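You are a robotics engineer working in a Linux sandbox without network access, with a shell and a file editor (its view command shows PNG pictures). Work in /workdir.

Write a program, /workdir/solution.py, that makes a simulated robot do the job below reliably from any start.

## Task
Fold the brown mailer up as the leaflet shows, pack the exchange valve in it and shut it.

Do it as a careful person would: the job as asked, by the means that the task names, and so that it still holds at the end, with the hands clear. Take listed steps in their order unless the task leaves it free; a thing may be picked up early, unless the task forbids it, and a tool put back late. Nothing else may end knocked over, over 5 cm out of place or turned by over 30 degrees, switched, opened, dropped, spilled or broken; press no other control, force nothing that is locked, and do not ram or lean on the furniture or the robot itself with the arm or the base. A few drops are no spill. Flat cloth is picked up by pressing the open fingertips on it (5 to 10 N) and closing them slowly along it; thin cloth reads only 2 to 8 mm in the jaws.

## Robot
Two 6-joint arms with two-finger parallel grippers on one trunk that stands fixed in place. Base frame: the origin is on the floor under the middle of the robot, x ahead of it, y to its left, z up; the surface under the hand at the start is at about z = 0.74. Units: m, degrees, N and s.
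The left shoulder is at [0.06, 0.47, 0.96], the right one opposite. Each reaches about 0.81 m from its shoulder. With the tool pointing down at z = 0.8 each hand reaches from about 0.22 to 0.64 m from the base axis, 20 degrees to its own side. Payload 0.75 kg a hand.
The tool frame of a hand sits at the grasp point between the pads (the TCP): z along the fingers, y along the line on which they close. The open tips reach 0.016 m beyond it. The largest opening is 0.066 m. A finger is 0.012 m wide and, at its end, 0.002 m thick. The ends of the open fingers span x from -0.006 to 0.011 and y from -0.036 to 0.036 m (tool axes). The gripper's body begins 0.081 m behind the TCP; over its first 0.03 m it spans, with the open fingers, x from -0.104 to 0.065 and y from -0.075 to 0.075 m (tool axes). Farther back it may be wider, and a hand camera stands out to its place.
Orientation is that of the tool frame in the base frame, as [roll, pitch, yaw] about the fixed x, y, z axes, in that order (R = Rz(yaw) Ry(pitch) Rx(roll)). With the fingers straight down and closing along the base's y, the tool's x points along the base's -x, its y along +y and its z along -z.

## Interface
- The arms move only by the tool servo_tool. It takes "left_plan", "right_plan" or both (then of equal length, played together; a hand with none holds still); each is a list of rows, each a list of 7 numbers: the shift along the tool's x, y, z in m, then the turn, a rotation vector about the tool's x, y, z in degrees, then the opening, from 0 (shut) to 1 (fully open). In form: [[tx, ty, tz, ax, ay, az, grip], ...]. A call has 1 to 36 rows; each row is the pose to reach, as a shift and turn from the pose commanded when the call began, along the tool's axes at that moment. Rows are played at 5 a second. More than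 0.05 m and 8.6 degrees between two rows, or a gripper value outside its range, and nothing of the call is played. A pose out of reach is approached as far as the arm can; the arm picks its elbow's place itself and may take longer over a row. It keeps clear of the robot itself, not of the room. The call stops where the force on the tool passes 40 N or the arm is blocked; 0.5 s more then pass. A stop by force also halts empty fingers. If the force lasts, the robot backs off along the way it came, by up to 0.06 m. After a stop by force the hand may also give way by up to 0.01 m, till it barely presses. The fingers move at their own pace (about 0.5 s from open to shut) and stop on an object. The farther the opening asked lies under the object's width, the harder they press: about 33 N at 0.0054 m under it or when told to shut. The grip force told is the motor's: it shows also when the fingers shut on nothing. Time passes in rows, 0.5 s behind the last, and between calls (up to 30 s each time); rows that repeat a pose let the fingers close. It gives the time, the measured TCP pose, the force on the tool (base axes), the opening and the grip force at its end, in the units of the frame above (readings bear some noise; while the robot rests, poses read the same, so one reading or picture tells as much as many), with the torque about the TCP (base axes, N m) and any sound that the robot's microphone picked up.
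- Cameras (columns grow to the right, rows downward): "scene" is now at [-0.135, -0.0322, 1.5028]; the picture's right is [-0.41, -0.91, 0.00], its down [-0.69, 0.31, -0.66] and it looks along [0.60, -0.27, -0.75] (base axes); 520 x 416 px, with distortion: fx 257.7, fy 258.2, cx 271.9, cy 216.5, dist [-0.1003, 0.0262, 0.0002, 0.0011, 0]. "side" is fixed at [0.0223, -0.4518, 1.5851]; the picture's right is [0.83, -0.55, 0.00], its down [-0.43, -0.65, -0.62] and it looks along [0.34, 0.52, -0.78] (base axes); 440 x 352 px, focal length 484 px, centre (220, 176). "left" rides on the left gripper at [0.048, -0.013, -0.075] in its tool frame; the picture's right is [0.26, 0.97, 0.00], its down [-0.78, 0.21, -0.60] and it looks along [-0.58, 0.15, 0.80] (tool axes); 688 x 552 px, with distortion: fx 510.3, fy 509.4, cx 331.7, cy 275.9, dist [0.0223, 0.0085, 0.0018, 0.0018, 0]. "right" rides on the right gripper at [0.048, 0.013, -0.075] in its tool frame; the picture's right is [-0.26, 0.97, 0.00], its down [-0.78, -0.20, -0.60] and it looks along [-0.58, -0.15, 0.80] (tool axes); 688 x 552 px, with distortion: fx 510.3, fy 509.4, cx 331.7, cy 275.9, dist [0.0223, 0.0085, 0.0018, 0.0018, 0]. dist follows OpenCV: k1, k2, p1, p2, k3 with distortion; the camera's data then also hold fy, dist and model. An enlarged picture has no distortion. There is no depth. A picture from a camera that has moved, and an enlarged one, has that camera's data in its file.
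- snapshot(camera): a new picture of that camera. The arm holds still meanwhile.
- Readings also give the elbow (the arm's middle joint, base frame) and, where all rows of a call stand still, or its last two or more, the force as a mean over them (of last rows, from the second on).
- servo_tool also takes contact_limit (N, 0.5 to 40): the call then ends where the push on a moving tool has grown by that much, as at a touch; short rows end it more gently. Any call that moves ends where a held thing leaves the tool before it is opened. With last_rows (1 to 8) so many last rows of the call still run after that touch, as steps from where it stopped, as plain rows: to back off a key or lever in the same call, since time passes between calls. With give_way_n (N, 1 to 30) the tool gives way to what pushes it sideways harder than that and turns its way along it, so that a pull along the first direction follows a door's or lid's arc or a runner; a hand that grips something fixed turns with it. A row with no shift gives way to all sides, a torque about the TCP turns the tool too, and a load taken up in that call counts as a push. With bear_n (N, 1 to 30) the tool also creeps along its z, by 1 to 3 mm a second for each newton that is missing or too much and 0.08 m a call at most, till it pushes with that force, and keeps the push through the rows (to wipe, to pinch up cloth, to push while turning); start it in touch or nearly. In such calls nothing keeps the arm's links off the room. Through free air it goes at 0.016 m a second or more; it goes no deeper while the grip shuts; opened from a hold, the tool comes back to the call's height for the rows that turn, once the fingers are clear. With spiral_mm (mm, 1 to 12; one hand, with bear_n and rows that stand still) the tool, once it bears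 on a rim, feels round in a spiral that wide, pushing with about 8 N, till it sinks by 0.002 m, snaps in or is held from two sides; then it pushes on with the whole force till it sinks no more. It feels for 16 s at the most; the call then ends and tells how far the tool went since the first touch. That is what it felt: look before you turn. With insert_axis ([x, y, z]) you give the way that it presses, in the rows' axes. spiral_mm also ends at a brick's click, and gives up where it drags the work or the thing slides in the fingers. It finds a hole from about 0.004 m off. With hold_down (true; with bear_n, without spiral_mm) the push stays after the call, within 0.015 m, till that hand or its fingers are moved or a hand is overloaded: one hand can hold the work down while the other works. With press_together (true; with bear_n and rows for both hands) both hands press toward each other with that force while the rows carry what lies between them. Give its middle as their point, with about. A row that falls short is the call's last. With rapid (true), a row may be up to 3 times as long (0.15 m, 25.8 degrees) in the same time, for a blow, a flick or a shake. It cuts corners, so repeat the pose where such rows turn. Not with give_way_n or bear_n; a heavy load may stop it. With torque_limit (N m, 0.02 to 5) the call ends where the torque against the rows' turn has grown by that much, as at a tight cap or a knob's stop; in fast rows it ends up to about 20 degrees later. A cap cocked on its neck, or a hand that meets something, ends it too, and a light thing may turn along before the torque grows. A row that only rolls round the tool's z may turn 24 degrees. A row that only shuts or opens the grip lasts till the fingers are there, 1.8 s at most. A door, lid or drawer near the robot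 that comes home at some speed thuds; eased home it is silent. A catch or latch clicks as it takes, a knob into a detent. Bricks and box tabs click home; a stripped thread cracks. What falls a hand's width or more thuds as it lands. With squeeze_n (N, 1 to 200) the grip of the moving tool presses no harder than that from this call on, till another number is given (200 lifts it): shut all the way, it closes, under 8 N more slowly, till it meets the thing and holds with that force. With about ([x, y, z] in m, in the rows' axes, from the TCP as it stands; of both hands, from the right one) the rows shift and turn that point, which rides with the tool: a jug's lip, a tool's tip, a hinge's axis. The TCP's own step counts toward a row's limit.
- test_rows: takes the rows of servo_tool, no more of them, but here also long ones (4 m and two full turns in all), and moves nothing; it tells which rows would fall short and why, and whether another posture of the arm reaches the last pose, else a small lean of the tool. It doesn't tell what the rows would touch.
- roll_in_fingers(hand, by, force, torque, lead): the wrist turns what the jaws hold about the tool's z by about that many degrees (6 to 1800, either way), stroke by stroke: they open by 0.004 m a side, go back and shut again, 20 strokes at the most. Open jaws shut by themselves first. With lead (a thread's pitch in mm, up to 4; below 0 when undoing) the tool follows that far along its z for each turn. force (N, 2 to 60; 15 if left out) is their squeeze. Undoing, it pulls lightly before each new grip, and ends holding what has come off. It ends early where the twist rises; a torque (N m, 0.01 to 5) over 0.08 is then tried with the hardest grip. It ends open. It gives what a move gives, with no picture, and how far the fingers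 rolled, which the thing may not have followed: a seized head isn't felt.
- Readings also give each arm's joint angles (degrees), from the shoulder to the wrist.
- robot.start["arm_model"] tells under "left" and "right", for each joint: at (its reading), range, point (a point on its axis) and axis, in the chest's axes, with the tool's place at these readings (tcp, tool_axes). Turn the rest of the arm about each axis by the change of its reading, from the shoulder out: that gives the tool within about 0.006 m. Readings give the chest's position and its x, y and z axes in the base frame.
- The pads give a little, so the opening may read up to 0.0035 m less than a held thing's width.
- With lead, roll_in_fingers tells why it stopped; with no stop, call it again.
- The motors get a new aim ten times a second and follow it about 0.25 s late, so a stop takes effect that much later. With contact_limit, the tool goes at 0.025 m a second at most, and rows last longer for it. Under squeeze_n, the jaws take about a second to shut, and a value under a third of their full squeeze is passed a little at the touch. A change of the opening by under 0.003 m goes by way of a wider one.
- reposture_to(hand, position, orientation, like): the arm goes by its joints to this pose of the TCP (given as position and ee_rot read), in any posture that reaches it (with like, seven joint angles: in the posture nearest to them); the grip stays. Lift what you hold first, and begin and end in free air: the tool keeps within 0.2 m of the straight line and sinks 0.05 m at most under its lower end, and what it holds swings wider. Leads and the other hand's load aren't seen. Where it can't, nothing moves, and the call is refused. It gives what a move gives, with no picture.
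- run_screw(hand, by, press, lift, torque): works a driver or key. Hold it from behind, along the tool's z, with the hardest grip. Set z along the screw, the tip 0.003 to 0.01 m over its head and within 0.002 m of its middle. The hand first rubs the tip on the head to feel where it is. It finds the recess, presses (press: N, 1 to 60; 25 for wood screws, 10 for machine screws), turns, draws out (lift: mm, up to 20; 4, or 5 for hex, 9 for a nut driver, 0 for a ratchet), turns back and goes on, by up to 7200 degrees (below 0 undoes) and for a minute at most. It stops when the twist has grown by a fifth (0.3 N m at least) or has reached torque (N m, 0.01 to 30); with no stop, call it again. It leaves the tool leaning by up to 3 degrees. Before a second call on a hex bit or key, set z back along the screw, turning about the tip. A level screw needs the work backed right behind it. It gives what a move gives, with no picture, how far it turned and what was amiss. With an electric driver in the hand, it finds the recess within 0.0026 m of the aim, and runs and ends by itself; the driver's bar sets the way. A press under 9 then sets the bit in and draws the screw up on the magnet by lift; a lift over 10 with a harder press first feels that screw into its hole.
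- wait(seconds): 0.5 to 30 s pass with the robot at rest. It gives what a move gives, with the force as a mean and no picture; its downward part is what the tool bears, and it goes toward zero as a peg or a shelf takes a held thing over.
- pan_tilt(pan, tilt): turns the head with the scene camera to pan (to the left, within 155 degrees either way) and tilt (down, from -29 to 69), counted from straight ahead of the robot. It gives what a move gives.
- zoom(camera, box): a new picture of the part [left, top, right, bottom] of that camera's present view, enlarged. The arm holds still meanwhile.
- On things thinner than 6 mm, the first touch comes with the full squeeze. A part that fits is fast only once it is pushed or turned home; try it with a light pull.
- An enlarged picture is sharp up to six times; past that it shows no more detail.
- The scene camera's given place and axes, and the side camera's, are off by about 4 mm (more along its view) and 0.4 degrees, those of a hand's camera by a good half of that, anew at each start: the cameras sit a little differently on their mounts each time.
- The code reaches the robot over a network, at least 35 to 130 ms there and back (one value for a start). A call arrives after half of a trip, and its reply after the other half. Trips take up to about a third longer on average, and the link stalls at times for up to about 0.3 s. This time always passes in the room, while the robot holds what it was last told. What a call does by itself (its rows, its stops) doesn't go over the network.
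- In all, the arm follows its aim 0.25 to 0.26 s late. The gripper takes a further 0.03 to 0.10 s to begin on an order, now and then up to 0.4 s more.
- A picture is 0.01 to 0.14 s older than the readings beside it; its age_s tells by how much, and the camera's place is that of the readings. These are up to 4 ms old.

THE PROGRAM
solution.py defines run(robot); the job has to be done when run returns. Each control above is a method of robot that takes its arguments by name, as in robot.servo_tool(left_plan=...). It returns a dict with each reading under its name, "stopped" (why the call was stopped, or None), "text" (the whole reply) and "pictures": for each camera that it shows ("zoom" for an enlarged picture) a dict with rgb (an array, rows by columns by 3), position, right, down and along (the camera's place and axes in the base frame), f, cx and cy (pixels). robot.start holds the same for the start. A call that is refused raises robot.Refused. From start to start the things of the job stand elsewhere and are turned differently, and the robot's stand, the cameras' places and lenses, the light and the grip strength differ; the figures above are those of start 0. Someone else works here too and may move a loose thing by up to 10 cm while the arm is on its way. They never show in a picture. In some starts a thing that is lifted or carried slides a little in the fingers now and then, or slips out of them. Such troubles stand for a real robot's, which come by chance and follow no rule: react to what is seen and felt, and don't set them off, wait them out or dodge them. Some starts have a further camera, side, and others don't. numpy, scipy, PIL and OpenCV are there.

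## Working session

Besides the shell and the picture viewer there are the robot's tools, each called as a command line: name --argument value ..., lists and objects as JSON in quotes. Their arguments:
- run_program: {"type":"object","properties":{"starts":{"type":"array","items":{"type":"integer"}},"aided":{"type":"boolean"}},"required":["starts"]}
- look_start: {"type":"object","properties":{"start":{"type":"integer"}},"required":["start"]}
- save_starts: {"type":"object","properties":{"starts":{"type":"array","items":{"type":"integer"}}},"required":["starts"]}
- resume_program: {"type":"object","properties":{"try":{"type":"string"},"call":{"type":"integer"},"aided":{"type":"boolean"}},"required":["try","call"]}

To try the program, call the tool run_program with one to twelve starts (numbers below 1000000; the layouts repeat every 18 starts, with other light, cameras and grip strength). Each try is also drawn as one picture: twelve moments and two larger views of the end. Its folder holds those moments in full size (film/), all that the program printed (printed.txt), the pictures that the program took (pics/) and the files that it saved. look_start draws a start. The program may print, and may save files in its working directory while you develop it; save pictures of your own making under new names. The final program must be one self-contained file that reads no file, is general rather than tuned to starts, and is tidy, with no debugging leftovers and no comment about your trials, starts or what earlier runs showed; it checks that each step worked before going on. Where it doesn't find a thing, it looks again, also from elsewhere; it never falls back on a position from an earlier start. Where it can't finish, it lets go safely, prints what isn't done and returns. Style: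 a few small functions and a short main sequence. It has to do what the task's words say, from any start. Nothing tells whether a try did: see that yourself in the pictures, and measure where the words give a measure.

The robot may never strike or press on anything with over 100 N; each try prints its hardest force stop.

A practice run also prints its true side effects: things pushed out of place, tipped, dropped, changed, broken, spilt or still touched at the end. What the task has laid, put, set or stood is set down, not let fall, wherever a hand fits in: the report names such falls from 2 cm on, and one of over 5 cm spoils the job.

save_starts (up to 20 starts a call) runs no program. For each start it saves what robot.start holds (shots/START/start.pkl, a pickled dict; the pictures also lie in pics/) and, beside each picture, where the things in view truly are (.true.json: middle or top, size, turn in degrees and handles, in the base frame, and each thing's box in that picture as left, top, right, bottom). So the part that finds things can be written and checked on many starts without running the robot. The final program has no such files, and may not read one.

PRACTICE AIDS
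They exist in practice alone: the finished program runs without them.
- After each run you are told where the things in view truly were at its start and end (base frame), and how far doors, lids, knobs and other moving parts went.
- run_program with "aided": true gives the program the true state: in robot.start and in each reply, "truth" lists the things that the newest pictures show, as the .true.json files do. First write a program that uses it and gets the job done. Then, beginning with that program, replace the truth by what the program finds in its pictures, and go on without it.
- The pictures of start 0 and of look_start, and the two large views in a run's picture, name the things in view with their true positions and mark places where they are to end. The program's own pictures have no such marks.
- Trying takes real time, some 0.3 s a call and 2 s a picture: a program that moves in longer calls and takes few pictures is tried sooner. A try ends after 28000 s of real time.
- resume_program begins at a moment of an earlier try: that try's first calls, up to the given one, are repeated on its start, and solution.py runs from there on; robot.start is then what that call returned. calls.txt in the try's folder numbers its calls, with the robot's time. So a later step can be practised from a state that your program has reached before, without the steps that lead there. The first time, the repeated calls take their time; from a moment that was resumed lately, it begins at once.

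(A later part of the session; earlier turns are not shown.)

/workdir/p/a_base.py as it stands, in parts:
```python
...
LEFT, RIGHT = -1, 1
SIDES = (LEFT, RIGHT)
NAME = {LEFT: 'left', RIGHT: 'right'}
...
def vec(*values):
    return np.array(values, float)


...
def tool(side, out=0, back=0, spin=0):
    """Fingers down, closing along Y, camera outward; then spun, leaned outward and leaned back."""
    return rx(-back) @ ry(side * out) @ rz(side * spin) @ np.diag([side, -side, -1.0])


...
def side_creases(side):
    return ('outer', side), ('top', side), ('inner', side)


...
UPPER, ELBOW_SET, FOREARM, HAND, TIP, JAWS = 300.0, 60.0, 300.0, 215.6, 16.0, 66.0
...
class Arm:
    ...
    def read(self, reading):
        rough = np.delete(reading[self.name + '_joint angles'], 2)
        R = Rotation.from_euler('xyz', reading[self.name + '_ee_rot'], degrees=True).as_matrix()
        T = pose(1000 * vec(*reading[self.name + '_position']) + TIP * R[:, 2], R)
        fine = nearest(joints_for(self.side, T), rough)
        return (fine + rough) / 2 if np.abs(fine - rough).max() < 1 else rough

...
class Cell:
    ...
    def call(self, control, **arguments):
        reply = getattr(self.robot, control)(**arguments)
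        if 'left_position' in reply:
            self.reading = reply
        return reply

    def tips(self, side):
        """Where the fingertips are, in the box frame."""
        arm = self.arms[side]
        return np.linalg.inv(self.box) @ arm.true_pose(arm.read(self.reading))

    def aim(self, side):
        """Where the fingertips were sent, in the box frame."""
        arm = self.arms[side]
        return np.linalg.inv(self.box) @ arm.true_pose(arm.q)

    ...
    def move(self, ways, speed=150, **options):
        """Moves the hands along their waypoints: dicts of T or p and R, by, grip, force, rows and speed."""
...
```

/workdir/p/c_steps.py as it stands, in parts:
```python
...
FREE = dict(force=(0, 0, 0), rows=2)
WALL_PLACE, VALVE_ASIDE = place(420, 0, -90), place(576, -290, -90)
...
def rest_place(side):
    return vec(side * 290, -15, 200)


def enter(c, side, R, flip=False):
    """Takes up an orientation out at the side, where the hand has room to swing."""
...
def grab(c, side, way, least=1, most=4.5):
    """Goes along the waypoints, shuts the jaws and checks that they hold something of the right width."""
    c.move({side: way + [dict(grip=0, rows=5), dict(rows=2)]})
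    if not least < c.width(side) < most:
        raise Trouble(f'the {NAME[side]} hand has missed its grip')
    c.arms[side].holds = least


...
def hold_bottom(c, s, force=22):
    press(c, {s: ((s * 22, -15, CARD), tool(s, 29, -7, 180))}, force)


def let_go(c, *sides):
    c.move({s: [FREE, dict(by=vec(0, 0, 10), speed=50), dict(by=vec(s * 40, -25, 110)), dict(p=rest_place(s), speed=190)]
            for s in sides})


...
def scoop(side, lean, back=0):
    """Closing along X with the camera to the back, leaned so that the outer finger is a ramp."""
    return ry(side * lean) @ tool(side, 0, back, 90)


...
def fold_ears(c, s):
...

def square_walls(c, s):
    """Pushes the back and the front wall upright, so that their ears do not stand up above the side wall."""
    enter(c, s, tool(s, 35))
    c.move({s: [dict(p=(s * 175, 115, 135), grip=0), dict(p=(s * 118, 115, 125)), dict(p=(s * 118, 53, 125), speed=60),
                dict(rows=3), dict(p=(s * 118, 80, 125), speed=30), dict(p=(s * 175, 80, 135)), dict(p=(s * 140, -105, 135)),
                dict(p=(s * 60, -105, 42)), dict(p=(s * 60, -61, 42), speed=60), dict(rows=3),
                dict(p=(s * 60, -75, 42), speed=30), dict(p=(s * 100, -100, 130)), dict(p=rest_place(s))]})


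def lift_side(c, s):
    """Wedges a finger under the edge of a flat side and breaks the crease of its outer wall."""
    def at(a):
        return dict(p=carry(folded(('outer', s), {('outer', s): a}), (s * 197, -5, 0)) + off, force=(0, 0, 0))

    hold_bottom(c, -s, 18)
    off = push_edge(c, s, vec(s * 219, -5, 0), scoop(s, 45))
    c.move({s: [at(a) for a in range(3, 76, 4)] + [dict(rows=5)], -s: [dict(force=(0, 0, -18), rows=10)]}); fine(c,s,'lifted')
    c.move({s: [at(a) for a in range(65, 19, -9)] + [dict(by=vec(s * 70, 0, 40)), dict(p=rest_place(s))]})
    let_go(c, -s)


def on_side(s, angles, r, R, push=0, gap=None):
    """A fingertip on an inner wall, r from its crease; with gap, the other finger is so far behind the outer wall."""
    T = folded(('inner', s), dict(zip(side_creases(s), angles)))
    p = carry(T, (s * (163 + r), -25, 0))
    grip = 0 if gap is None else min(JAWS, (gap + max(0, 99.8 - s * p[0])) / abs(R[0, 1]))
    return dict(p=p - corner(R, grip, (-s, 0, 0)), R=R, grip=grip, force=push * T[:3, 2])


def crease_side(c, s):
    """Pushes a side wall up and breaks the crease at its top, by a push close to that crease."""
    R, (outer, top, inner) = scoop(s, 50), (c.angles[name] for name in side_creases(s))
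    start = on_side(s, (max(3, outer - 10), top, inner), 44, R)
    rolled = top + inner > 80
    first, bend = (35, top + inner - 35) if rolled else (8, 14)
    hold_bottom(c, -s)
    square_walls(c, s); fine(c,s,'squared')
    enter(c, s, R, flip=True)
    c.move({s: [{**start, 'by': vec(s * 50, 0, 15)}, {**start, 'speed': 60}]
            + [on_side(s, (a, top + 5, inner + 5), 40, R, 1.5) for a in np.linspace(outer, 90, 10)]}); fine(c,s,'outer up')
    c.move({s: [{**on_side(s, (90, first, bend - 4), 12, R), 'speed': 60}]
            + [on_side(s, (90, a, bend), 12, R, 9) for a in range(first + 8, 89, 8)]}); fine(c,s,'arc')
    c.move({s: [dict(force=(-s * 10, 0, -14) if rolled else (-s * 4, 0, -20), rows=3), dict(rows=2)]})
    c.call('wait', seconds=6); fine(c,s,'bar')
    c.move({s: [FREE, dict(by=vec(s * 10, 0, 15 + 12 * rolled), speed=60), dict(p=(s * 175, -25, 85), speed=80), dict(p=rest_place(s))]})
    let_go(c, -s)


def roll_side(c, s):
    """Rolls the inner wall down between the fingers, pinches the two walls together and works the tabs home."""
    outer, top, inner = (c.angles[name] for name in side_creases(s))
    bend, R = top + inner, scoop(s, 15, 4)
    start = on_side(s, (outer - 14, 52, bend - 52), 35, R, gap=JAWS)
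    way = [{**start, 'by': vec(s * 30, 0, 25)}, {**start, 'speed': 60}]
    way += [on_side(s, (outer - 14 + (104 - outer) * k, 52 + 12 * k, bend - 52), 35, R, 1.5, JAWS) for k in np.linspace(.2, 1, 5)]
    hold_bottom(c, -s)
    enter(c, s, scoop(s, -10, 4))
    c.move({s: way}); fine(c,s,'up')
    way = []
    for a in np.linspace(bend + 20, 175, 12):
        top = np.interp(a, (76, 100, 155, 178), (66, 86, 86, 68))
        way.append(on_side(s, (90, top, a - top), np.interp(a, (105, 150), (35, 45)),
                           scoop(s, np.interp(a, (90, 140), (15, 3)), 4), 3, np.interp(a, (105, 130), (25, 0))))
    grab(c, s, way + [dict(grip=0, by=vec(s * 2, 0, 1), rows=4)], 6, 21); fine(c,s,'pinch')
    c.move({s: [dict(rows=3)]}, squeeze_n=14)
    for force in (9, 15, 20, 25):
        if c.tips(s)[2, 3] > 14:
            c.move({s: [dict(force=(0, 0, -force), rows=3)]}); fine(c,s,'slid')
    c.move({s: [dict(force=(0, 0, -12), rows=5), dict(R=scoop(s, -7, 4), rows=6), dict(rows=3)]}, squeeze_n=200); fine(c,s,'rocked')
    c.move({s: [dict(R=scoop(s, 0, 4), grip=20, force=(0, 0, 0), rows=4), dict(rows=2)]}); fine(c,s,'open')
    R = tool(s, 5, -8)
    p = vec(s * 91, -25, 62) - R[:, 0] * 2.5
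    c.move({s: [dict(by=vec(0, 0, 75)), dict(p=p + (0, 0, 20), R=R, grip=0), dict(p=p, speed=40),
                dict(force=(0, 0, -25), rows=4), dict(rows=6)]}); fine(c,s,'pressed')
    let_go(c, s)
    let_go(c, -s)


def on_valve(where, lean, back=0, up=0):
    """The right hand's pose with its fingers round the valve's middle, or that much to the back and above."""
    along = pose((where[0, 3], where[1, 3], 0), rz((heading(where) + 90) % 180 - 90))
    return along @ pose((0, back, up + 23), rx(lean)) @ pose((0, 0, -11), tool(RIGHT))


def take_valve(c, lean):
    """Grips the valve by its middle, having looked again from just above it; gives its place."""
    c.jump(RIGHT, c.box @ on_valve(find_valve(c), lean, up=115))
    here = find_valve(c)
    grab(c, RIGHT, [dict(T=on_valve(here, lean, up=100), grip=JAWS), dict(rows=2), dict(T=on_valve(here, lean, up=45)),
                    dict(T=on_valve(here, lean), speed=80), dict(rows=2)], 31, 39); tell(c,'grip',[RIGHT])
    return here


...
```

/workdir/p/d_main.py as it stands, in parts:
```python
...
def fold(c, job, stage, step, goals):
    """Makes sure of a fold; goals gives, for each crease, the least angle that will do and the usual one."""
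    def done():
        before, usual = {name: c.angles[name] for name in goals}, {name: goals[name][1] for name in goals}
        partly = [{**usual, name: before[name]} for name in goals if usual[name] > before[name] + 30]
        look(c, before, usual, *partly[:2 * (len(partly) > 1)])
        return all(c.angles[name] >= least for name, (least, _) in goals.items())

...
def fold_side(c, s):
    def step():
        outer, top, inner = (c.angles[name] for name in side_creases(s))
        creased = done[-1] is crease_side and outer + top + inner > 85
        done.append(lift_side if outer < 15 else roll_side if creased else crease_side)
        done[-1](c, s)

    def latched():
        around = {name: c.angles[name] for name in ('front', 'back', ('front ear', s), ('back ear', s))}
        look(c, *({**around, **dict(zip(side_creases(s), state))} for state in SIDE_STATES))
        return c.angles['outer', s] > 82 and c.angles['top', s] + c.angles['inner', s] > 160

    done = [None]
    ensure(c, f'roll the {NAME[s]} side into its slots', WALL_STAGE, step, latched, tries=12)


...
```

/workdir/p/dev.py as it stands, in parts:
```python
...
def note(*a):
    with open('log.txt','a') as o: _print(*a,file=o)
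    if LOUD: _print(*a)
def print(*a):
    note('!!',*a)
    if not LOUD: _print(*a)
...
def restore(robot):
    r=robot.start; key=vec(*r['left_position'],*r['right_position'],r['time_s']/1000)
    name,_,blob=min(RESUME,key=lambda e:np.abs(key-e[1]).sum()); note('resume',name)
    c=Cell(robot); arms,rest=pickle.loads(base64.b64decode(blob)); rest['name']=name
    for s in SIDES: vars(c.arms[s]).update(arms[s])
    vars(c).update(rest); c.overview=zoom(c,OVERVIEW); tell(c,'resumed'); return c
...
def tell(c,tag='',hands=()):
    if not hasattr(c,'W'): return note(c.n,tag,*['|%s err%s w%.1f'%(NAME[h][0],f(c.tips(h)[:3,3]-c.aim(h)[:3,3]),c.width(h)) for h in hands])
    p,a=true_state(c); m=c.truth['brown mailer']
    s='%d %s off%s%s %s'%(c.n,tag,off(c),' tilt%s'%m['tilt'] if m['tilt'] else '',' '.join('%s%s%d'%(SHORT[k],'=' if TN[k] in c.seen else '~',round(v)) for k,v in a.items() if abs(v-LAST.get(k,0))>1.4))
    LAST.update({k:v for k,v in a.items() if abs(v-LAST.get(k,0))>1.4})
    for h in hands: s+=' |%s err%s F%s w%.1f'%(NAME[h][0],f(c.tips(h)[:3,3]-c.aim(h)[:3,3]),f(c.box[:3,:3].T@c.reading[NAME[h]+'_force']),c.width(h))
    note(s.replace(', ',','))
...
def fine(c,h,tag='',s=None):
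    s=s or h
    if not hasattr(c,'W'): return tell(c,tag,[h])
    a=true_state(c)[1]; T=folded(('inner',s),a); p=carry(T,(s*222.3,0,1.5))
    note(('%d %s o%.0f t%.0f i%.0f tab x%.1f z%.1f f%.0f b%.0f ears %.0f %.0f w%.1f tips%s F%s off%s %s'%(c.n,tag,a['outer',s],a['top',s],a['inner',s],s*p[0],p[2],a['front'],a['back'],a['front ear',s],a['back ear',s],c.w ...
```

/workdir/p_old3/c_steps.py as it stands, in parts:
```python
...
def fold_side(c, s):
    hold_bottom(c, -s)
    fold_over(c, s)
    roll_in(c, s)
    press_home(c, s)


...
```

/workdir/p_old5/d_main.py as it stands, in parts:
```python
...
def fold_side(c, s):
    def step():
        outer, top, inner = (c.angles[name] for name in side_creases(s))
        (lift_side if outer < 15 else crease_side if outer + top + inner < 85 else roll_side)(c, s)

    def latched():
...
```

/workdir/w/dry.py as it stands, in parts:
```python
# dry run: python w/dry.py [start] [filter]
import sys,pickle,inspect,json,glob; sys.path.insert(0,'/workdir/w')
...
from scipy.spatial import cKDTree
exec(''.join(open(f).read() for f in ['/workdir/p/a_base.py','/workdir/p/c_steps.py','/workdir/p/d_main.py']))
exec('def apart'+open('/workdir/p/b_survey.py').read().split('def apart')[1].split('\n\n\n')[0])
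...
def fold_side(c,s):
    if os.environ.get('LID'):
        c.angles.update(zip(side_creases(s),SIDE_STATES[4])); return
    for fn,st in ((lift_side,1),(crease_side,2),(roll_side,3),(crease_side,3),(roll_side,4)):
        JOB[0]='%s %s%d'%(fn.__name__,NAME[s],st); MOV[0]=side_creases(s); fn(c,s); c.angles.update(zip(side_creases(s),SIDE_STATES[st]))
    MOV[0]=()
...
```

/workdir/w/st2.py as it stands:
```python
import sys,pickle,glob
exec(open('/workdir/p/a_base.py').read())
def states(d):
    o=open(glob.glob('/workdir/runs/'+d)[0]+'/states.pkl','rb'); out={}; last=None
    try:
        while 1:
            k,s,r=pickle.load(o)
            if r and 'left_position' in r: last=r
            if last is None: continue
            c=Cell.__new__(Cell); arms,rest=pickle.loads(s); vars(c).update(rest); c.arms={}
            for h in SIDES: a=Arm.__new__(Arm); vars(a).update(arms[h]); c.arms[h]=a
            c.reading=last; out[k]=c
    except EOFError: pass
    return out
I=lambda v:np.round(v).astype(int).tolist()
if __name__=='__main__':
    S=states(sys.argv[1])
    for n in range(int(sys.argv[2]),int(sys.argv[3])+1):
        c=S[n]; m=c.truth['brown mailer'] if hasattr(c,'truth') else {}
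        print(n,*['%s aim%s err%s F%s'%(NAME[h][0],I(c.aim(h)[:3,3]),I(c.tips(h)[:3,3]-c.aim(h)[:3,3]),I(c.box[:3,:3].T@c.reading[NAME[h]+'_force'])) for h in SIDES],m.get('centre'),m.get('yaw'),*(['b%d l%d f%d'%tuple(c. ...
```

resume_program --try "070_start22" --call 122 --aided true

```text
start 22: the program ran to its end; ended at 335 s after 17 calls; force stops 0; side effects: none; picture: runs/071_start22/film.png
truly, at the start (base frame, m): brown mailer middle [0.32, 0.021, 0.741], turned -83.0 degrees; exchange valve middle [0.491, -0.175, 0.763], turned 6.0 degrees; brown mailer inside top [0.324, 0.021, 0.743], turned -83.0 degrees; brown mailer left outer wall middle [0.306, 0.148, 0.741], turned to -0.0 degrees (shut 90.0, open 0.0); brown mailer left back ear middle [0.393, 0.151, 0.741], turned to 0.0 degrees (shut 90.0, open 0.0); brown mailer left wall top middle [0.302, 0.18, 0.741], turned to 0.0 degrees (shut 90.0, open 0.0); brown mailer back wall middle [0.408, 0.031, 0.741], turned to -0.0 degrees (shut 90.0, open 0.0); brown mailer left inner wall middle [0.299, 0.211, 0.741], turned to 0.0 degrees (shut 90.0, open 0.0); brown mailer left front ear middle [0.221, 0.131, 0.741], turned to -0.0 degrees (shut 90.0, open 0.0); brown mailer front wall middle [0.233, 0.011, 0.741], turned to 0.0 degrees (shut 90.0, open 0.0); brown mailer left lid wing middle [0.483, 0.148, 0.741], turned to 0.0 degrees (shut 90.0, open 0.0); brown mailer right inner wall middle [0.342, -0.17, 0.741], turned to 0.0 degrees (shut 90.0, open 0.0); brown mailer lid middle [0.494, 0.041, 0.741], turned to -0.0 degrees (shut 90.0, open 0.0); brown mailer right wall top middle [0.339, -0.138, 0.741], turned to 0.0 degrees (shut 90.0, open 0.0); brown mailer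 right outer wall middle [0.335, -0.106, 0.741], turned to -0.0 degrees (shut 90.0, open 0.0); brown mailer right back ear middle [0.42, -0.09, 0.741], turned to 0.0 degrees (shut 90.0, open 0.0)
truly, at the end (base frame, m): brown mailer middle [0.419, 0.002, 0.741], turned -93.0 degrees; exchange valve middle [0.574, -0.292, 0.763], turned 89.0 degrees; brown mailer inside top [0.423, 0.002, 0.743], turned -93.0 degrees; brown mailer right lid wing middle [0.484, -0.11, 0.858], turned to 0.1 degrees (shut 90.0, open 0.0); brown mailer left lid wing middle [0.494, 0.107, 0.858], turned to 2.4 degrees (shut 90.0, open 0.0); brown mailer right inner wall middle [0.409, -0.189, 0.742], turned to 0.1 degrees (shut 90.0, open 0.0); brown mailer left inner wall middle [0.429, 0.194, 0.742], turned to -0.0 degrees (shut 90.0, open 0.0); brown mailer right wall top middle [0.41, -0.157, 0.742], turned to 0.0 degrees (shut 90.0, open 0.0); brown mailer left wall top middle [0.428, 0.162, 0.742], turned to 0.1 degrees (shut 90.0, open 0.0); brown mailer right front ear middle [0.341, -0.114, 0.767], turned to -13.1 degrees (shut 90.0, open 0.0); brown mailer right back ear middle [0.483, -0.121, 0.768], turned to -20.5 degrees (shut 90.0, open 0.0); brown mailer left front ear middle [0.383, 0.099, 0.775], turned to 89.8 degrees (shut 90.0, open 0.0); brown mailer right outer wall middle [0.412, -0.125, 0.742], turned to 0.1 degrees (shut 90.0, open 0.0); brown mailer left outer wall middle [0.426, 0.129, 0.742], turned to 0.0 degrees (shut 90.0, open 0.0); brown mailer left back ear middle [0.46, 0.096, 0.771], turned to 87.5 degrees (shut 90.0, open 0.0); brown mailer tuck flap middle [0.498, -0.002, 0.939], turned to 0.1 degrees (shut 90.0, open 0.0)
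truly, parts that move: brown mailer left outer wall turns from 90 (shut) to 0 (open) degrees: -0 at the start, -0 to 1.3 on the way, 0 at the end; brown mailer left back ear turns from 90 (shut) to 0 (open) degrees: 0 at the start, -56 to 148.5 on the way, 87.5 at the end; brown mailer left wall top turns from 90 (shut) to 0 (open) degrees: 0 at the start, 0 to 0.1 on the way, 0.1 at the end; brown mailer back wall turns from 90 (shut) to 0 (open) degrees: -0 at the start, -0 to 155.4 on the way, 84.8 at the end; brown mailer left inner wall turns from 90 (shut) to 0 (open) degrees: 0 at the start, 0 to 0 on the way, -0 at the end; brown mailer left front ear turns from 90 (shut) to 0 (open) degrees: -0 at the start, -28.7 to 152 on the way, 89.8 at the end; brown mailer front wall turns from 90 (shut) to 0 (open) degrees: 0 at the start, 0 to 148.6 on the way, 75.1 at the end; brown mailer left lid wing turns from 90 (shut) to 0 (open) degrees: 0 at the start, -17.4 to 40.7 on the way, 2.4 at the end
resume 070_start22:122
123 resumed off[-1.1,1.8,-0.1] front=88 back=85 Lfe=-13 Lbe=88 Lw~2 Rfe=-13 Rbe=-20
126 r2 off[-1.1,1.8,-0.1]  |l err[-3,3,0] F[-1,-3,1] w0.0
127 r4 off[-1.1,1.8,-0.1] Lfe=0 |l err[-1,3,0] F[-1,-3,2] w0.0
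128 r6 off[-1.1,1.8,-0.1] Lfe=14 |l err[0,1,1] F[-1,-4,2] w0.0
129 r8 off[-1.1,1.8,-0.1] Lfe=30 |l err[-1,0,1] F[-1,-3,1] w0.0
130 r10 off[-1.1,1.8,-0.1] Lfe=49 |l err[1,-1,0] F[-2,-4,1] w0.0
131 r12 off[-1.1,1.8,-0.1] front=86 Lfe=70 |l err[0,-1,0] F[-3,-3,2] w0.0
132 r14 off[-1.1,1.8,-0.1] front=83 Lfe=93 |l err[1,-1,-1] F[-3,-4,1] w0.0
133 r16 off[-1.1,1.8,-0.1] front=79 Lfe=114 |l err[1,-1,-1] F[-1,-1,-3] w0.0
134 r18 off[-1.1,1.8,-0.1] front=76 Lfe=133 |l err[1,-2,1] F[1,3,-3] w0.0
135 r20 off[-1.1,1.8,-0.1] Lfe=151 |l err[0,-1,0] F[0,4,-2] w0.0
136 held off[-1.1,1.8,-0.1]  |l err[1,-2,1] F[0,2,-2] w0.0
139 LOOK [419,2,-93] q0.98 {Lw+4} off[0.3,0.5,-0.1] Lfe=90
```

```bash
cd /workdir; python - <<'E'
s=open('p/c_steps.py').read()
a=s.index("    grab(c, RIGHT, [dict(T=on_valve(here, lean, up=100)"); b=s.index("    return here",a)
s=s[:a]+'''    c.move({RIGHT: [dict(T=on_valve(here, lean, up=100), grip=JAWS), dict(rows=2), dict(T=on_valve(here, lean, up=45))]})
    c.move({RIGHT: [dict(T=on_valve(here, lean), speed=25)]}, contact_limit=18)
    grab(c, RIGHT, [dict(rows=2)], 31, 39); tell(c,'grip',[RIGHT])
'''+s[b:]
open('p/c_steps.py','w').write(s)
E
cat > p/e9.py <<'E'


def run(robot):
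    c=restore(robot); c.angles['back ear',LEFT]=88
    let_go(c,RIGHT)
    for s in SIDES:
        fold(c, f'fold the {NAME[s]} ears in', (WALL_PLACE, 28), lambda: fold_ears(c, s),
             {('back ear', s): (72, 89), ('front ear', s): (72, 89), 'back': (60, 85), 'front': (55, 79)})
    fold_side(c,LEFT)
    take_valve(c,13)
E
./mk p/e9.py 070_start22 122
```

```text
(no output)
```

resume_program --try "070_start22" --call 122 --aided true

```text
start 22: the program crashed; ended at 924 s after 165 calls; force stops 1, the hardest at 40 N; side effects: none; picture: runs/072_start22/film.png
truly, at the start (base frame, m): brown mailer middle [0.32, 0.021, 0.741], turned -83.0 degrees; exchange valve middle [0.491, -0.175, 0.763], turned 6.0 degrees; brown mailer inside top [0.324, 0.021, 0.743], turned -83.0 degrees; brown mailer left outer wall middle [0.306, 0.148, 0.741], turned to -0.0 degrees (shut 90.0, open 0.0); brown mailer left back ear middle [0.393, 0.151, 0.741], turned to 0.0 degrees (shut 90.0, open 0.0); brown mailer left wall top middle [0.302, 0.18, 0.741], turned to 0.0 degrees (shut 90.0, open 0.0); brown mailer back wall middle [0.408, 0.031, 0.741], turned to -0.0 degrees (shut 90.0, open 0.0); brown mailer left inner wall middle [0.299, 0.211, 0.741], turned to 0.0 degrees (shut 90.0, open 0.0); brown mailer left front ear middle [0.221, 0.131, 0.741], turned to -0.0 degrees (shut 90.0, open 0.0); brown mailer front wall middle [0.233, 0.011, 0.741], turned to 0.0 degrees (shut 90.0, open 0.0); brown mailer left lid wing middle [0.483, 0.148, 0.741], turned to 0.0 degrees (shut 90.0, open 0.0); brown mailer right inner wall middle [0.342, -0.17, 0.741], turned to 0.0 degrees (shut 90.0, open 0.0); brown mailer lid middle [0.494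, 0.041, 0.741], turned to -0.0 degrees (shut 90.0, open 0.0); brown mailer right wall top middle [0.339, -0.138, 0.741], turned to 0.0 degrees (shut 90.0, open 0.0); brown mailer right outer wall middle [0.335, -0.106, 0.741], turned to -0.0 degrees (shut 90.0, open 0.0); brown mailer right back ear middle [0.42, -0.09, 0.741], turned to 0.0 degrees (shut 90.0, open 0.0)
truly, at the end (base frame, m): brown mailer middle [0.423, -0.029, 0.741], turned -101.0 degrees; exchange valve middle [0.574, -0.292, 0.763], turned 89.0 degrees; brown mailer inside top [0.427, -0.03, 0.743], turned -101.0 degrees; brown mailer left lid wing middle [0.5, 0.066, 0.858], turned to 9.8 degrees (shut 90.0, open 0.0); brown mailer left wall top middle [0.448, 0.104, 0.79], turned to 29.4 degrees (shut 90.0, open 0.0); brown mailer right lid wing middle [0.465, -0.147, 0.858], turned to 0.0 degrees (shut 90.0, open 0.0); brown mailer right inner wall middle [0.388, -0.218, 0.742], turned to 0.0 degrees (shut 90.0, open 0.0); brown mailer left inner wall middle [0.443, 0.078, 0.803], turned to 80.5 degrees (shut 90.0, open 0.0); brown mailer right wall top middle [0.394, -0.186, 0.742], turned to -0.1 degrees (shut 90.0, open 0.0); brown mailer left outer wall middle [0.444, 0.086, 0.764], turned to 51.0 degrees (shut 90.0, open 0.0); brown mailer left front ear middle [0.408, 0.07, 0.77], turned to 91.1 degrees (shut 90.0, open 0.0); brown mailer right outer wall middle [0.4, -0.154, 0.742], turned to 0.2 degrees (shut 90.0, open 0.0); brown mailer left back ear middle [0.474, 0.059, 0.77], turned to 87.6 degrees (shut 90.0, open 0.0); brown mailer right front ear middle [0.373, -0.115, 0.77], turned to 93.3 degrees (shut 90.0, open 0.0); brown mailer right back ear middle [0.439, -0.129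, 0.77], turned to 90.0 degrees (shut 90.0, open 0.0); brown mailer tuck flap middle [0.486, -0.041, 0.94], turned to 0.1 degrees (shut 90.0, open 0.0)
truly, parts that move: brown mailer left outer wall turns from 90 (shut) to 0 (open) degrees: -0 at the start, -0 to 91.1 on the way, 51 at the end; brown mailer left back ear turns from 90 (shut) to 0 (open) degrees: 0 at the start, 0 to 125.8 on the way, 87.6 at the end; brown mailer left wall top turns from 90 (shut) to 0 (open) degrees: 0 at the start, -11.2 to 66.8 on the way, 29.4 at the end; brown mailer back wall turns from 90 (shut) to 0 (open) degrees: -0 at the start, -0 to 92.3 on the way, 88.2 at the end; brown mailer left inner wall turns from 90 (shut) to 0 (open) degrees: 0 at the start, -0.1 to 134.9 on the way, 80.5 at the end; brown mailer left front ear turns from 90 (shut) to 0 (open) degrees: -0 at the start, -13.1 to 154.1 on the way, 91.1 at the end; brown mailer front wall turns from 90 (shut) to 0 (open) degrees: 0 at the start, 0 to 92.3 on the way, 89 at the end; brown mailer left lid wing turns from 90 (shut) to 0 (open) degrees: 0 at the start, 0 to 10.7 on the way, 9.8 at the end
roll the left side into its slots: the left hand has missed its grip
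roll the left side into its slots: a move was stopped (stopped in row 7 (right hand): the force on the tool passed its limit at 40 N (the readings are from after the stop); the commanded pose is now the measured one)
roll the left side into its slots: the left hand has missed its grip
roll the left side into its slots: a place is out of the left arm's reach
Traceback (most recent call last):
  File "solution.py", line 1395, in run
    fold_side(c,LEFT)
    ~~~~~~~~~^^^^^^^^
  File "solution.py", line 1353, in fold_side
    ensure(c, f'roll the {NAME[s]} side into its slots', WALL_STAGE, step, latched, tries=12)
    ~~~~~~^^^^^^^^^^^^^^^^^^^^^^^^^^^^^^^^^^^^^^^^^^^^^^^^^^^^^^^^^^^^^^^^^^^^^^^^^^^^^^^^^^^
  File "solution.py", line 1296, in ensure
    raise Trouble(f'could not {job}')
<run_path>.Trouble: could not roll the left side into its slots
```

```bash
cd /workdir; cut -c1-160 runs/072_start22/log.txt
```

```text
resume 070_start22:122
123 resumed off[-1.1,1.8,-0.1] front=88 back=85 Lfe=-13 Lbe=88 Lw~2 Rfe=-13 Rbe=-20
128 front off[-1.1,1.8,-0.1] front=76 Lfe=154 |l err[1,-1,0] F[1,4,-3] w0.0
129 held off[-2.1,1.8,0.1]  |l err[1,-3,1] F[0,4,-2] w0.0
132 LOOK [420,3,-93] q0.98 {Lw+5} off[0.2,0.9,-0.1] Lfe=91
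done: fold the left ears in
136 back off[1.1,2.0,-0.0] Rbe=153 |r err[1,2,0] F[2,-3,2] w0.1
137 held off[1.1,2.0,-0.0] back=83 |r err[1,3,0] F[2,-2,2] w0.1
140 front off[2.1,2.0,-0.0] Rfe=157 Rbe=91 |r err[0,-1,0] F[0,1,2] w0.1
141 held off[2.1,2.0,-0.0] Rfe=159 |r err[1,-3,-2] F[-1,1,1] w0.1
144 LOOK [421,1,-93] q0.98 {Lw+4} off[0.1,0.3,0.1] Rfe=94
done: fold the right ears in
149 push off[-0.9,0.2,0.1]  |l err[1,-2,0] F[-12,-4,7] w40.1 |r err[0,0,-1] F[13,-4,21] w0.1
150 lifted o0 t7 i4 tab x221.1 z13.9 f76 b83 ears 91 88 w39.4 tips[-111,-9,111] F[-1,-3,2] off[-0.0,2.3,-1.0] 
153 LOOK [424,1,-94] q0.98 {Lt-8 Li+8 Lw+4} off[0.3,1.1,-0.3] Lt=7 Li=4
158 push off[-1.6,0.9,-0.0]  |l err[2,-1,1] F[-9,-3,9] w39.8 |r err[-1,0,-1] F[8,-2,20] w0.1
159 lifted o62 t18 i12 tab x124.4 z118.4 f76 b83 ears 91 87 w39.8 tips[-114,-6,111] F[-2,-5,1] off[-1.6,0.9,-0.0] 
162 LOOK [425,4,-94] q0.98 {Li-4 Lw+4} off[-0.3,0.8,-0.2] Lo=28 Lt=10 Li=7
167 squared o28 t10 i7 tab x196.0 z75.7 f89 b92 ears 91 88 w0.0 tips[-291,-15,199] F[1,-4,-1] off[-0.3,0.8,0.0] UNSEEN
169 outer up o89 t18 i12 tab x69.1 z117.8 f89 b75 ears 91 89 w0.0 tips[-78,-29,102] F[0,-4,2] off[5.2,8.2,-4.5] 
170 arc o91 t64 i33 tab x32.8 z55.1 f89 b77 ears 97 100 w0.0 tips[-76,-29,63] F[-3,-8,17] off[5.2,8.2,-4.5] 
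172 bar o91 t67 i42 tab x35.2 z42.3 f88 b79 ears 109 98 w0.0 tips[-76,-29,60] F[-4,-3,22] off[5.1,9.2,-4.8] 
175 LOOK [433,-1,-99] q0.93 {Lt+12 Li-11} off[0.2,1.1,-0.3] front~89 back~79 Lo=52 Lt=36 Li=23 Lw=8
179 up o90 t48 i29 tab x35.2 z77.5 f88 b80 ears 91 92 w65.7 tips[-92,-33,65] F[-3,-4,1] off[0.2,1.1,-0.2] 
   [180 stop: stopped in row 12 (left hand): the held thing left the tool; the commanded pose is now the measured one]
181 pinch o90 t64 i116 tab x92.1 z3.2 f88 b83 ears 90 90 w8.7 tips[-93,-31,23] F[6,4,-6] off[0.2,1.1,0.5] 
183 slid o90 t64 i116 tab x92.2 z3.2 f88 b83 ears 90 90 w8.7 tips[-94,-31,22] F[4,2,-3] off[0.2,1.1,0.5] 
184 slid o90 t64 i116 tab x92.2 z3.2 f88 b83 ears 90 90 w8.6 tips[-94,-32,22] F[2,-1,0] off[0.2,1.1,0.5] 
185 slid o90 t64 i116 tab x92.2 z3.2 f88 b83 ears 90 90 w8.6 tips[-94,-32,22] F[3,1,9] off[0.3,0.1,0.6] 
186 slid o90 t64 i116 tab x92.2 z3.2 f88 b83 ears 90 90 w8.6 tips[-94,-32,22] F[3,1,12] off[0.3,0.1,0.6] 
187 rocked o90 t64 i115 tab x92.1 z3.1 f88 b83 ears 90 90 w8.9 tips[-94,-32,21] F[-5,-7,9] off[0.3,0.1,0.5] 
188 open o89 t56 i107 tab x75.4 z7.0 f88 b83 ears 90 89 w20.3 tips[-89,-28,29] F[4,4,-1] off[0.3,0.1,0.6] 
189 pressed o50 t41 i79 tab x76.9 z63.2 f88 b83 ears 90 90 w0.0 tips[-89,-23,63] F[2,2,18] off[0.3,0.1,0.5] 
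192 LOOK [432,-1,-98] q0.95 {Lbe+12} off[-0.1,0.9,-0.2] back~84 Lfe=90 Lo=50 Li=70
197 squared o52 t38 i70 tab x79.1 z75.0 f89 b90 ears 90 88 w0.0 tips[-291,-15,200] F[1,-4,-1] off[-0.2,1.9,-0.5] 
199 outer up o64 t33 i87 tab x63.6 z56.7 f90 b90 ears 128 108 w0.0 tips[-61,-22,58] F[-7,-9,13] off[-0.2,1.9,-0.4] 
200 arc o44 t39 i84 tab x83.2 z61.6 f89 b90 ears 91 88 w0.0 tips[-81,-26,62] F[2,-4,17] off[-0.2,1.9,-0.4] 
202 bar o48 t36 i87 tab x79.6 z60.7 f89 b90 ears 118 120 w0.0 tips[-78,-26,62] F[-3,1,21] off[-0.2,1.9,-0.4] 
205 LOOK [434,0,-99] q0.97 {} off[-0.0,0.9,-0.3] back~90 Lfe=91 Lo=41 Lw=11
209 up o74 t39 i79 tab x53.6 z50.2 f92 b90 ears 123 88 w66.0 tips[-95,-27,46] F[-5,-6,8] off[-0.0,0.9,-0.1] 
!! roll the left side into its slots: the left hand has missed its grip
215 LOOK [429,-12,-99] q0.98 {lid~-4 Lt+17 Li-15} off[0.0,1.3,-0.1] Lfe=89 Lo=52 Lt=10 Li=80
   [220 stop: stopped in row 7 (right hand): the force on the tool passed its limit at 40 N (the readings are from after the]
!! roll the left side into its slots: a move was stopped (stopped in row 7 (right hand): the force on the tool passed its limit at 40 N (the readings are from a
225 LOOK [431,-12,-100] q0.97 {Lt+13 Li-13} off[0.1,0.6,0.0] Lw=8
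229 up o76 t19 i98 tab x53.8 z51.4 f89 b89 ears 89 88 w65.8 tips[-91,-33,47] F[-2,-4,1] off[0.1,0.6,-0.2] 
230 pinch o91 t48 i126 tab x88.2 z4.8 f91 b89 ears 90 90 w9.0 tips[-94,-28,36] F[1,-2,6] off[-0.1,1.5,-0.3] 
232 slid o90 t55 i122 tab x90.1 z4.1 f91 b89 ears 90 90 w8.9 tips[-94,-28,35] F[-4,-5,18] off[-0.1,1.5,-0.3] 
233 slid o90 t58 i121 tab x91.6 z3.8 f91 b89 ears 90 90 w8.9 tips[-94,-27,33] F[0,-1,19] off[-0.1,1.5,-0.3] 
234 slid o90 t60 i120 tab x92.2 z3.6 f91 b89 ears 90 90 w8.8 tips[-95,-27,28] F[1,0,17] off[-0.1,1.5,-0.3] 
235 slid o90 t60 i119 tab x92.0 z3.5 f91 b89 ears 90 90 w8.8 tips[-94,-27,23] F[3,2,18] off[-0.1,1.5,-0.3] 
236 rocked o90 t62 i118 tab x92.0 z3.4 f91 b90 ears 90 90 w9.1 tips[-95,-28,22] F[-4,-4,17] off[-0.1,1.5,-0.3] 
237 open o90 t47 i121 tab x80.5 z6.3 f90 b90 ears 90 90 w20.5 tips[-91,-34,19] F[4,4,-2] off[-0.1,1.5,-0.3] 
238 pressed o51 t30 i92 tab x77.5 z61.1 f89 b90 ears 90 89 w0.0 tips[-89,-26,62] F[0,-1,27] off[-0.1,1.5,-0.4] 
241 LOOK [433,-11,-101] q0.97 {Lfe-4 Lbe+13 Lt+6 Li-6} off[0.4,0.5,-0.1] Lfe=91 Lt=30
246 squared o52 t30 i80 tab x78.4 z72.0 f89 b90 ears 91 88 w0.0 tips[-291,-14,199] F[0,-5,0] off[-0.0,2.4,-0.4] 
248 outer up o64 t25 i94 tab x65.1 z57.0 f90 b90 ears 132 119 w0.0 tips[-62,-21,58] F[-7,-7,13] off[-0.0,2.4,-0.3] 
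249 arc o45 t30 i93 tab x83.1 z61.3 f89 b90 ears 91 87 w0.0 tips[-81,-26,62] F[2,-9,19] off[-0.0,2.4,-0.5] 
251 bar o50 t28 i95 tab x78.7 z60.3 f89 b90 ears 123 126 w0.0 tips[-77,-26,61] F[-3,1,22] off[-0.0,2.4,-0.6] 
254 LOOK [436,-10,-101] q0.97 {Lt+9 Li-9 Rfe-4} off[0.4,0.5,-0.2] Lo=41 Lw=11
258 up o74 t31 i86 tab x54.9 z52.0 f92 b89 ears 132 88 w65.6 tips[-98,-24,48] F[-7,-7,13] off[0.2,1.5,0.2] 
!! roll the left side into its slots: the left hand has missed its grip
264 LOOK [430,-21,-102] q0.95 {Lt+21 Li-19} off[0.2,0.3,-0.0] Lo=52 Lt=9
!! roll the left side into its slots: a place is out of the left arm's reach
271 LOOK [423,-31,-101] q0.95 {Lt+17 Li-16} off[0.1,1.1,0.0] 
275 up o75 t18 i100 tab x55.0 z51.1 f89 b88 ears 91 88 w66.1 tips[-92,-33,46] F[-2,-4,0] off[0.1,1.1,0.0] 
276 pinch o90 t59 i120 tab x92.1 z3.6 f91 b88 ears 90 90 w8.8 tips[-94,-32,17] F[7,5,-1] off[-0.9,0.9,0.4] 
278 slid o90 t59 i120 tab x92.1 z3.6 f91 b88 ears 90 90 w8.8 tips[-95,-32,17] F[4,3,2] off[-0.9,0.9,0.4] 
279 slid o90 t60 i120 tab x92.1 z3.6 f91 b88 ears 90 90 w8.8 tips[-95,-32,17] F[4,4,4] off[-0.9,0.9,0.4] 
280 slid o90 t60 i120 tab x92.2 z3.6 f91 b88 ears 90 90 w8.8 tips[-95,-32,17] F[4,3,9] off[-0.9,0.9,0.4] 
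281 slid o90 t60 i119 tab x92.1 z3.5 f91 b88 ears 90 90 w8.8 tips[-95,-32,17] F[3,1,16] off[-0.9,0.9,0.4] 
282 rocked o90 t61 i119 tab x92.1 z3.5 f91 b88 ears 90 90 w9.0 tips[-96,-32,16] F[-4,-6,14] off[-0.9,0.9,0.4] 
283 open o90 t49 i124 tab x86.0 z5.0 f91 b88 ears 90 90 w20.4 tips[-95,-37,5] F[8,8,-10] off[-0.9,0.9,0.4] 
284 pressed o51 t29 i92 tab x77.1 z61.1 f89 b88 ears 92 91 w0.0 tips[-89,-25,61] F[-1,-1,26] off[-1.7,-0.3,0.7] 
287 LOOK [423,-29,-100] q0.96 {Lfe-4 Lbe+12 Lt+7 Li-7} off[0.3,0.6,0.2] back~88 Lt=29
```

```bash
cd /workdir; python w/st2.py 072_start22 164 170; sed -n 164,171p runs/072_start22/calls.txt; python - <<'E'
import sys; sys.argv=['x']
exec(open('/workdir/w/st2.py').read().split("if __name__")[0])
for d,ns in (('072_start22',(167,168,169)),('069_start7',(210,211,212,231,232,233))):
    S=states(d)
    for n in ns: print(d,n,S[n].reading['left_joint angles'],S[n].reading['time_s'])
E
```

```text
164 l aim[-288, -17, 200] err[0, 2, 3] F[0, 0, -1] r aim[19, -15, 5] err[0, -1, -1] F[6, -5, 25] [0.425, 0.004, 0.741] -94.0 b82 l0 f76
165 l aim[-290, -15, 200] err[3, -2, 8] F[0, -3, -1] r aim[19, -15, 5] err[0, -1, -1] F[5, -3, 27] [0.425, 0.004, 0.741] -94.0 b82 l0 f76
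166 l aim[-76, -105, 61] err[-1, -2, 0] F[-1, -2, 2] r aim[19, -15, 5] err[0, -1, -1] F[5, -3, 27] [0.425, 0.004, 0.741] -94.0 b92 l1 f76
167 l aim[-290, -15, 200] err[-1, 0, -1] F[1, -4, -1] r aim[19, -15, 5] err[0, -1, -1] F[5, -3, 27] [0.425, 0.004, 0.741] -94.0 b92 l1 f89
168 l aim[-290, -15, 200] err[0, 1, 0] F[1, 1, 1] r aim[19, -15, 5] err[0, 0, -1] F[5, -2, 26] [0.425, 0.004, 0.741] -94.0 b92 l1 f89
169 l aim[-79, -28, 102] err[1, -1, 0] F[0, -4, 2] r aim[19, -15, 5] err[4, 6, -1] F[6, -1, 23] [0.432, -0.002, 0.741] -99.0 b74 l0 f88
170 l aim[-80, -27, 59] err[3, -2, 4] F[-3, -8, 17] r aim[19, -15, 5] err[4, 6, -1] F[5, -2, 24] [0.432, -0.002, 0.741] -99.0 b76 l0 f88
164 458.5 s servo_tool
165 463.0 s reposture_to
166 470.8 s servo_tool
167 475.9 s servo_tool
168 479.9 s reposture_to
169 484.7 s servo_tool
170 488.1 s servo_tool
171 489.6 s servo_tool
072_start22 167 [4.8, 11.4, 0.0, 103.5, 44.1, 72.1, -100.8] 475.9
072_start22 168 [-1.0, 14.6, 0.0, 106.7, -120.7, -68.4, -25.4] 479.9
072_start22 169 [28.9, 30.4, 0.0, 103.2, -101.9, -42.0, -25.5] 484.7
069_start7 210 [9.5, 9.8, 0.0, 106.0, 37.0, 66.2, -100.1] 610.7
069_start7 211 [5.4, 12.8, 0.0, 109.5, -131.9, -67.2, -20.2] 614.9
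069_start7 212 [16.8, 38.5, 0.0, 108.4, -112.1, -46.9, -42.7] 618.1
069_start7 231 [5.0, 13.9, 0.0, 104.6, -133.1, -69.4, -20.2] 688.5
069_start7 232 [2.9, 15.8, 0.0, 105.7, -128.2, -71.4, -25.2] 689.4
069_start7 233 [32.3, 32.6, 0.0, 100.5, -111.0, -45.3, -23.6] 694.0
```

```bash
cd /workdir; python - <<'E'
s=open('p/c_steps.py').read()
def rep(a,b):
    global s
    assert s.count(a)==1,(s.count(a),a); s=s.replace(a,b)
def between(a,b,new):
    global s
    i=s.index(a); j=s.index(b,i); s=s[:i]+new+s[j:]
between('def square_walls','def lift_side','''def square_walls(c, s):
    """Pushes the walls up so that their ears sink below the side wall's top; the lid's wing stays clear of the side."""
    enter(c, s, tool(s, 35))
    c.move({s: [dict(p=(s * 175, 115, 135), grip=0), dict(p=(s * 118, 115, 125)), dict(p=(s * 118, 65, 125), speed=60),
                dict(rows=3), dict(p=(s * 118, 90, 125), speed=40), dict(p=(s * 180, 90, 135)), dict(p=(s * 160, -105, 135)),
                dict(p=(s * 60, -105, 42)), dict(p=(s * 60, -61, 42), speed=60), dict(rows=3),
                dict(p=(s * 60, -75, 42), speed=30), dict(p=(s * 100, -100, 130)), dict(p=rest_place(s))]})


''')
between('def crease_side(c, s):','def roll_side','''def crease_side(c, s):
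    """Pushes a side wall up and breaks the crease at its top, by a push close to that crease."""
    R, (outer, top, inner) = scoop(s, 50), (c.angles[name] for name in side_creases(s))
    start = on_side(s, (max(3, outer - 10), top, inner), 44, R)
    hold_bottom(c, -s)
    square_walls(c, s); fine(c,s,'squared')
    enter(c, s, R, flip=True)
    c.move({s: [{**start, 'by': vec(s * 50, 0, 15)}, {**start, 'speed': 60}]
            + [on_side(s, (a, top + 5, inner + 5), 40, R, 1.5) for a in np.linspace(outer, 90, 10)]}); fine(c,s,'outer up')
    c.move({s: [{**on_side(s, (90, 8, 10), 11, R), 'speed': 60}] + [on_side(s, (90, a, 14), 11, R, 10) for a in range(16, 89, 8)]}); fine(c,s,'arc')
    c.move({s: [dict(force=(-s * 4, 0, -22), rows=3), dict(rows=2)]})
    c.call('wait', seconds=7); fine(c,s,'bar')
    c.move({s: [FREE, dict(by=vec(s * 10, 0, 15), speed=60), dict(p=(s * 175, -25, 85), speed=80), dict(p=rest_place(s))]})
    let_go(c, -s)


''')
between("    for force in (9, 15, 20, 25):","    R = tool(s, 5, -8)",'''    for force, down in ((13, 1), (19, 1), (19, 3), (19, 3)):
        if c.tips(s)[2, 3] > 14:
            c.move({s: [dict(force=(0, 0, -force), by=vec(0, 0, -down), rows=3)]}); fine(c,s,'slid')
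    c.move({s: [dict(force=(0, 0, -10), rows=5), dict(R=scoop(s, -7, 4), rows=6), dict(rows=3)]}, squeeze_n=200); fine(c,s,'rocked')
    c.move({s: [dict(p=(*c.aim(s)[:2, 3], c.tips(s)[2, 3]), force=(0, 0, 0), rows=3), dict(R=scoop(s, 0, 4), grip=20, rows=4),
                dict(rows=2)]}); fine(c,s,'open')
''')
open('p/c_steps.py','w').write(s)
s=open('p/d_main.py').read()
rep('''        creased = done[-1] is crease_side and outer + top + inner > 85
        done.append(lift_side if outer < 15 else roll_side if creased else crease_side)
        done[-1](c, s)
''','''        (lift_side if outer < 15 else crease_side if outer + top + inner < 85 else roll_side)(c, s)
''')
rep("    done = [None]\n","")
rep("tries=12","tries=9")
open('p/d_main.py','w').write(s)
s=open('w/dry.py').read()
rep("(roll_side,3),(crease_side,3),(roll_side,4)","(roll_side,3),(roll_side,4)")
open('w/dry.py','w').write(s)
E
cat > p/e9.py <<'E'


_ens=ensure
def ensure(c,job,stage,step,done,tries=6): return _ens(c,job,stage,step,done,min(tries,4))
def run(robot):
    c=restore(robot); c.angles['back ear',LEFT]=88
    let_go(c,RIGHT)
    try:
        for s in SIDES:
            fold(c, f'fold the {NAME[s]} ears in', (WALL_PLACE, 28), lambda: fold_ears(c, s),
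                 {('back ear', s): (72, 89), ('front ear', s): (72, 89), 'back': (60, 85), 'front': (55, 79)})
        fold_side(c,LEFT)
    except Trouble as e: note(e)
    take_valve(c,13)
E
./mk p/e9.py 070_start22 122
```

```text
(no output)
```

resume_program --try "070_start22" --call 122 --aided true

```text
start 22: the program ran to its end; ended at 572 s after 77 calls; force stops 0; side effects: exchange valve is still touched; picture: runs/073_start22/film.png
truly, at the start (base frame, m): brown mailer middle [0.32, 0.021, 0.741], turned -83.0 degrees; exchange valve middle [0.491, -0.175, 0.763], turned 6.0 degrees; brown mailer inside top [0.324, 0.021, 0.743], turned -83.0 degrees; brown mailer left outer wall middle [0.306, 0.148, 0.741], turned to -0.0 degrees (shut 90.0, open 0.0); brown mailer left back ear middle [0.393, 0.151, 0.741], turned to 0.0 degrees (shut 90.0, open 0.0); brown mailer left wall top middle [0.302, 0.18, 0.741], turned to 0.0 degrees (shut 90.0, open 0.0); brown mailer back wall middle [0.408, 0.031, 0.741], turned to -0.0 degrees (shut 90.0, open 0.0); brown mailer left inner wall middle [0.299, 0.211, 0.741], turned to 0.0 degrees (shut 90.0, open 0.0); brown mailer left front ear middle [0.221, 0.131, 0.741], turned to -0.0 degrees (shut 90.0, open 0.0); brown mailer front wall middle [0.233, 0.011, 0.741], turned to 0.0 degrees (shut 90.0, open 0.0); brown mailer left lid wing middle [0.483, 0.148, 0.741], turned to 0.0 degrees (shut 90.0, open 0.0); brown mailer right inner wall middle [0.342, -0.17, 0.741], turned to 0.0 degrees (shut 90.0, open 0.0); brown mailer lid middle [0.494, 0.041, 0.741], turned to -0.0 degrees (shut 90.0, open 0.0); brown mailer right wall top middle [0.339, -0.138, 0.741], turned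 to 0.0 degrees (shut 90.0, open 0.0); brown mailer right outer wall middle [0.335, -0.106, 0.741], turned to -0.0 degrees (shut 90.0, open 0.0); brown mailer right back ear middle [0.42, -0.09, 0.741], turned to 0.0 degrees (shut 90.0, open 0.0)
truly, at the end (base frame, m): brown mailer middle [0.433, 0.002, 0.741], turned -98.0 degrees; exchange valve middle [0.573, -0.292, 0.763], turned 89.0 degrees; brown mailer inside top [0.437, 0.002, 0.743], turned -98.0 degrees; brown mailer right inner wall middle [0.405, -0.187, 0.742], turned to 0.1 degrees (shut 90.0, open 0.0); brown mailer right wall top middle [0.41, -0.156, 0.742], turned to -0.0 degrees (shut 90.0, open 0.0); brown mailer right lid wing middle [0.488, -0.115, 0.858], turned to 0.1 degrees (shut 90.0, open 0.0); brown mailer left lid wing middle [0.517, 0.099, 0.858], turned to 8.3 degrees (shut 90.0, open 0.0); brown mailer right back ear middle [0.455, -0.097, 0.772], turned to 90.5 degrees (shut 90.0, open 0.0); brown mailer right outer wall middle [0.415, -0.124, 0.742], turned to 0.5 degrees (shut 90.0, open 0.0); brown mailer left wall top middle [0.447, 0.096, 0.8], turned to 86.4 degrees (shut 90.0, open 0.0); brown mailer left outer wall middle [0.448, 0.1, 0.771], turned to 89.5 degrees (shut 90.0, open 0.0); brown mailer left inner wall middle [0.447, 0.093, 0.771], turned to 92.9 degrees (shut 90.0, open 0.0); brown mailer left back ear middle [0.482, 0.091, 0.772], turned to 89.5 degrees (shut 90.0, open 0.0); brown mailer right front ear middle [0.386, -0.086, 0.77], turned to 91.9 degrees (shut 90.0, open 0.0); brown mailer back wall middle [0.495, -0.007, 0.771], turned to 84.2 degrees (shut 90.0, open 0.0); brown mailer lid middle [0.504, -0.008, 0.856], turned to -0.7 degrees (shut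 90.0, open 0.0)
truly, parts that move: brown mailer left outer wall turns from 90 (shut) to 0 (open) degrees: -0 at the start, -0 to 91.1 on the way, 89.5 at the end; brown mailer left back ear turns from 90 (shut) to 0 (open) degrees: 0 at the start, 0 to 100.5 on the way, 89.5 at the end; brown mailer left wall top turns from 90 (shut) to 0 (open) degrees: 0 at the start, 0 to 86.6 on the way, 86.4 at the end; brown mailer back wall turns from 90 (shut) to 0 (open) degrees: -0 at the start, -0 to 92.3 on the way, 84.2 at the end; brown mailer left inner wall turns from 90 (shut) to 0 (open) degrees: 0 at the start, 0 to 108.5 on the way, 92.9 at the end; brown mailer left front ear turns from 90 (shut) to 0 (open) degrees: -0 at the start, -13.1 to 154.2 on the way, 89.5 at the end; brown mailer front wall turns from 90 (shut) to 0 (open) degrees: 0 at the start, 0 to 89 on the way, 87.6 at the end; brown mailer left lid wing turns from 90 (shut) to 0 (open) degrees: 0 at the start, 0 to 8.3 on the way, 8.3 at the end
```

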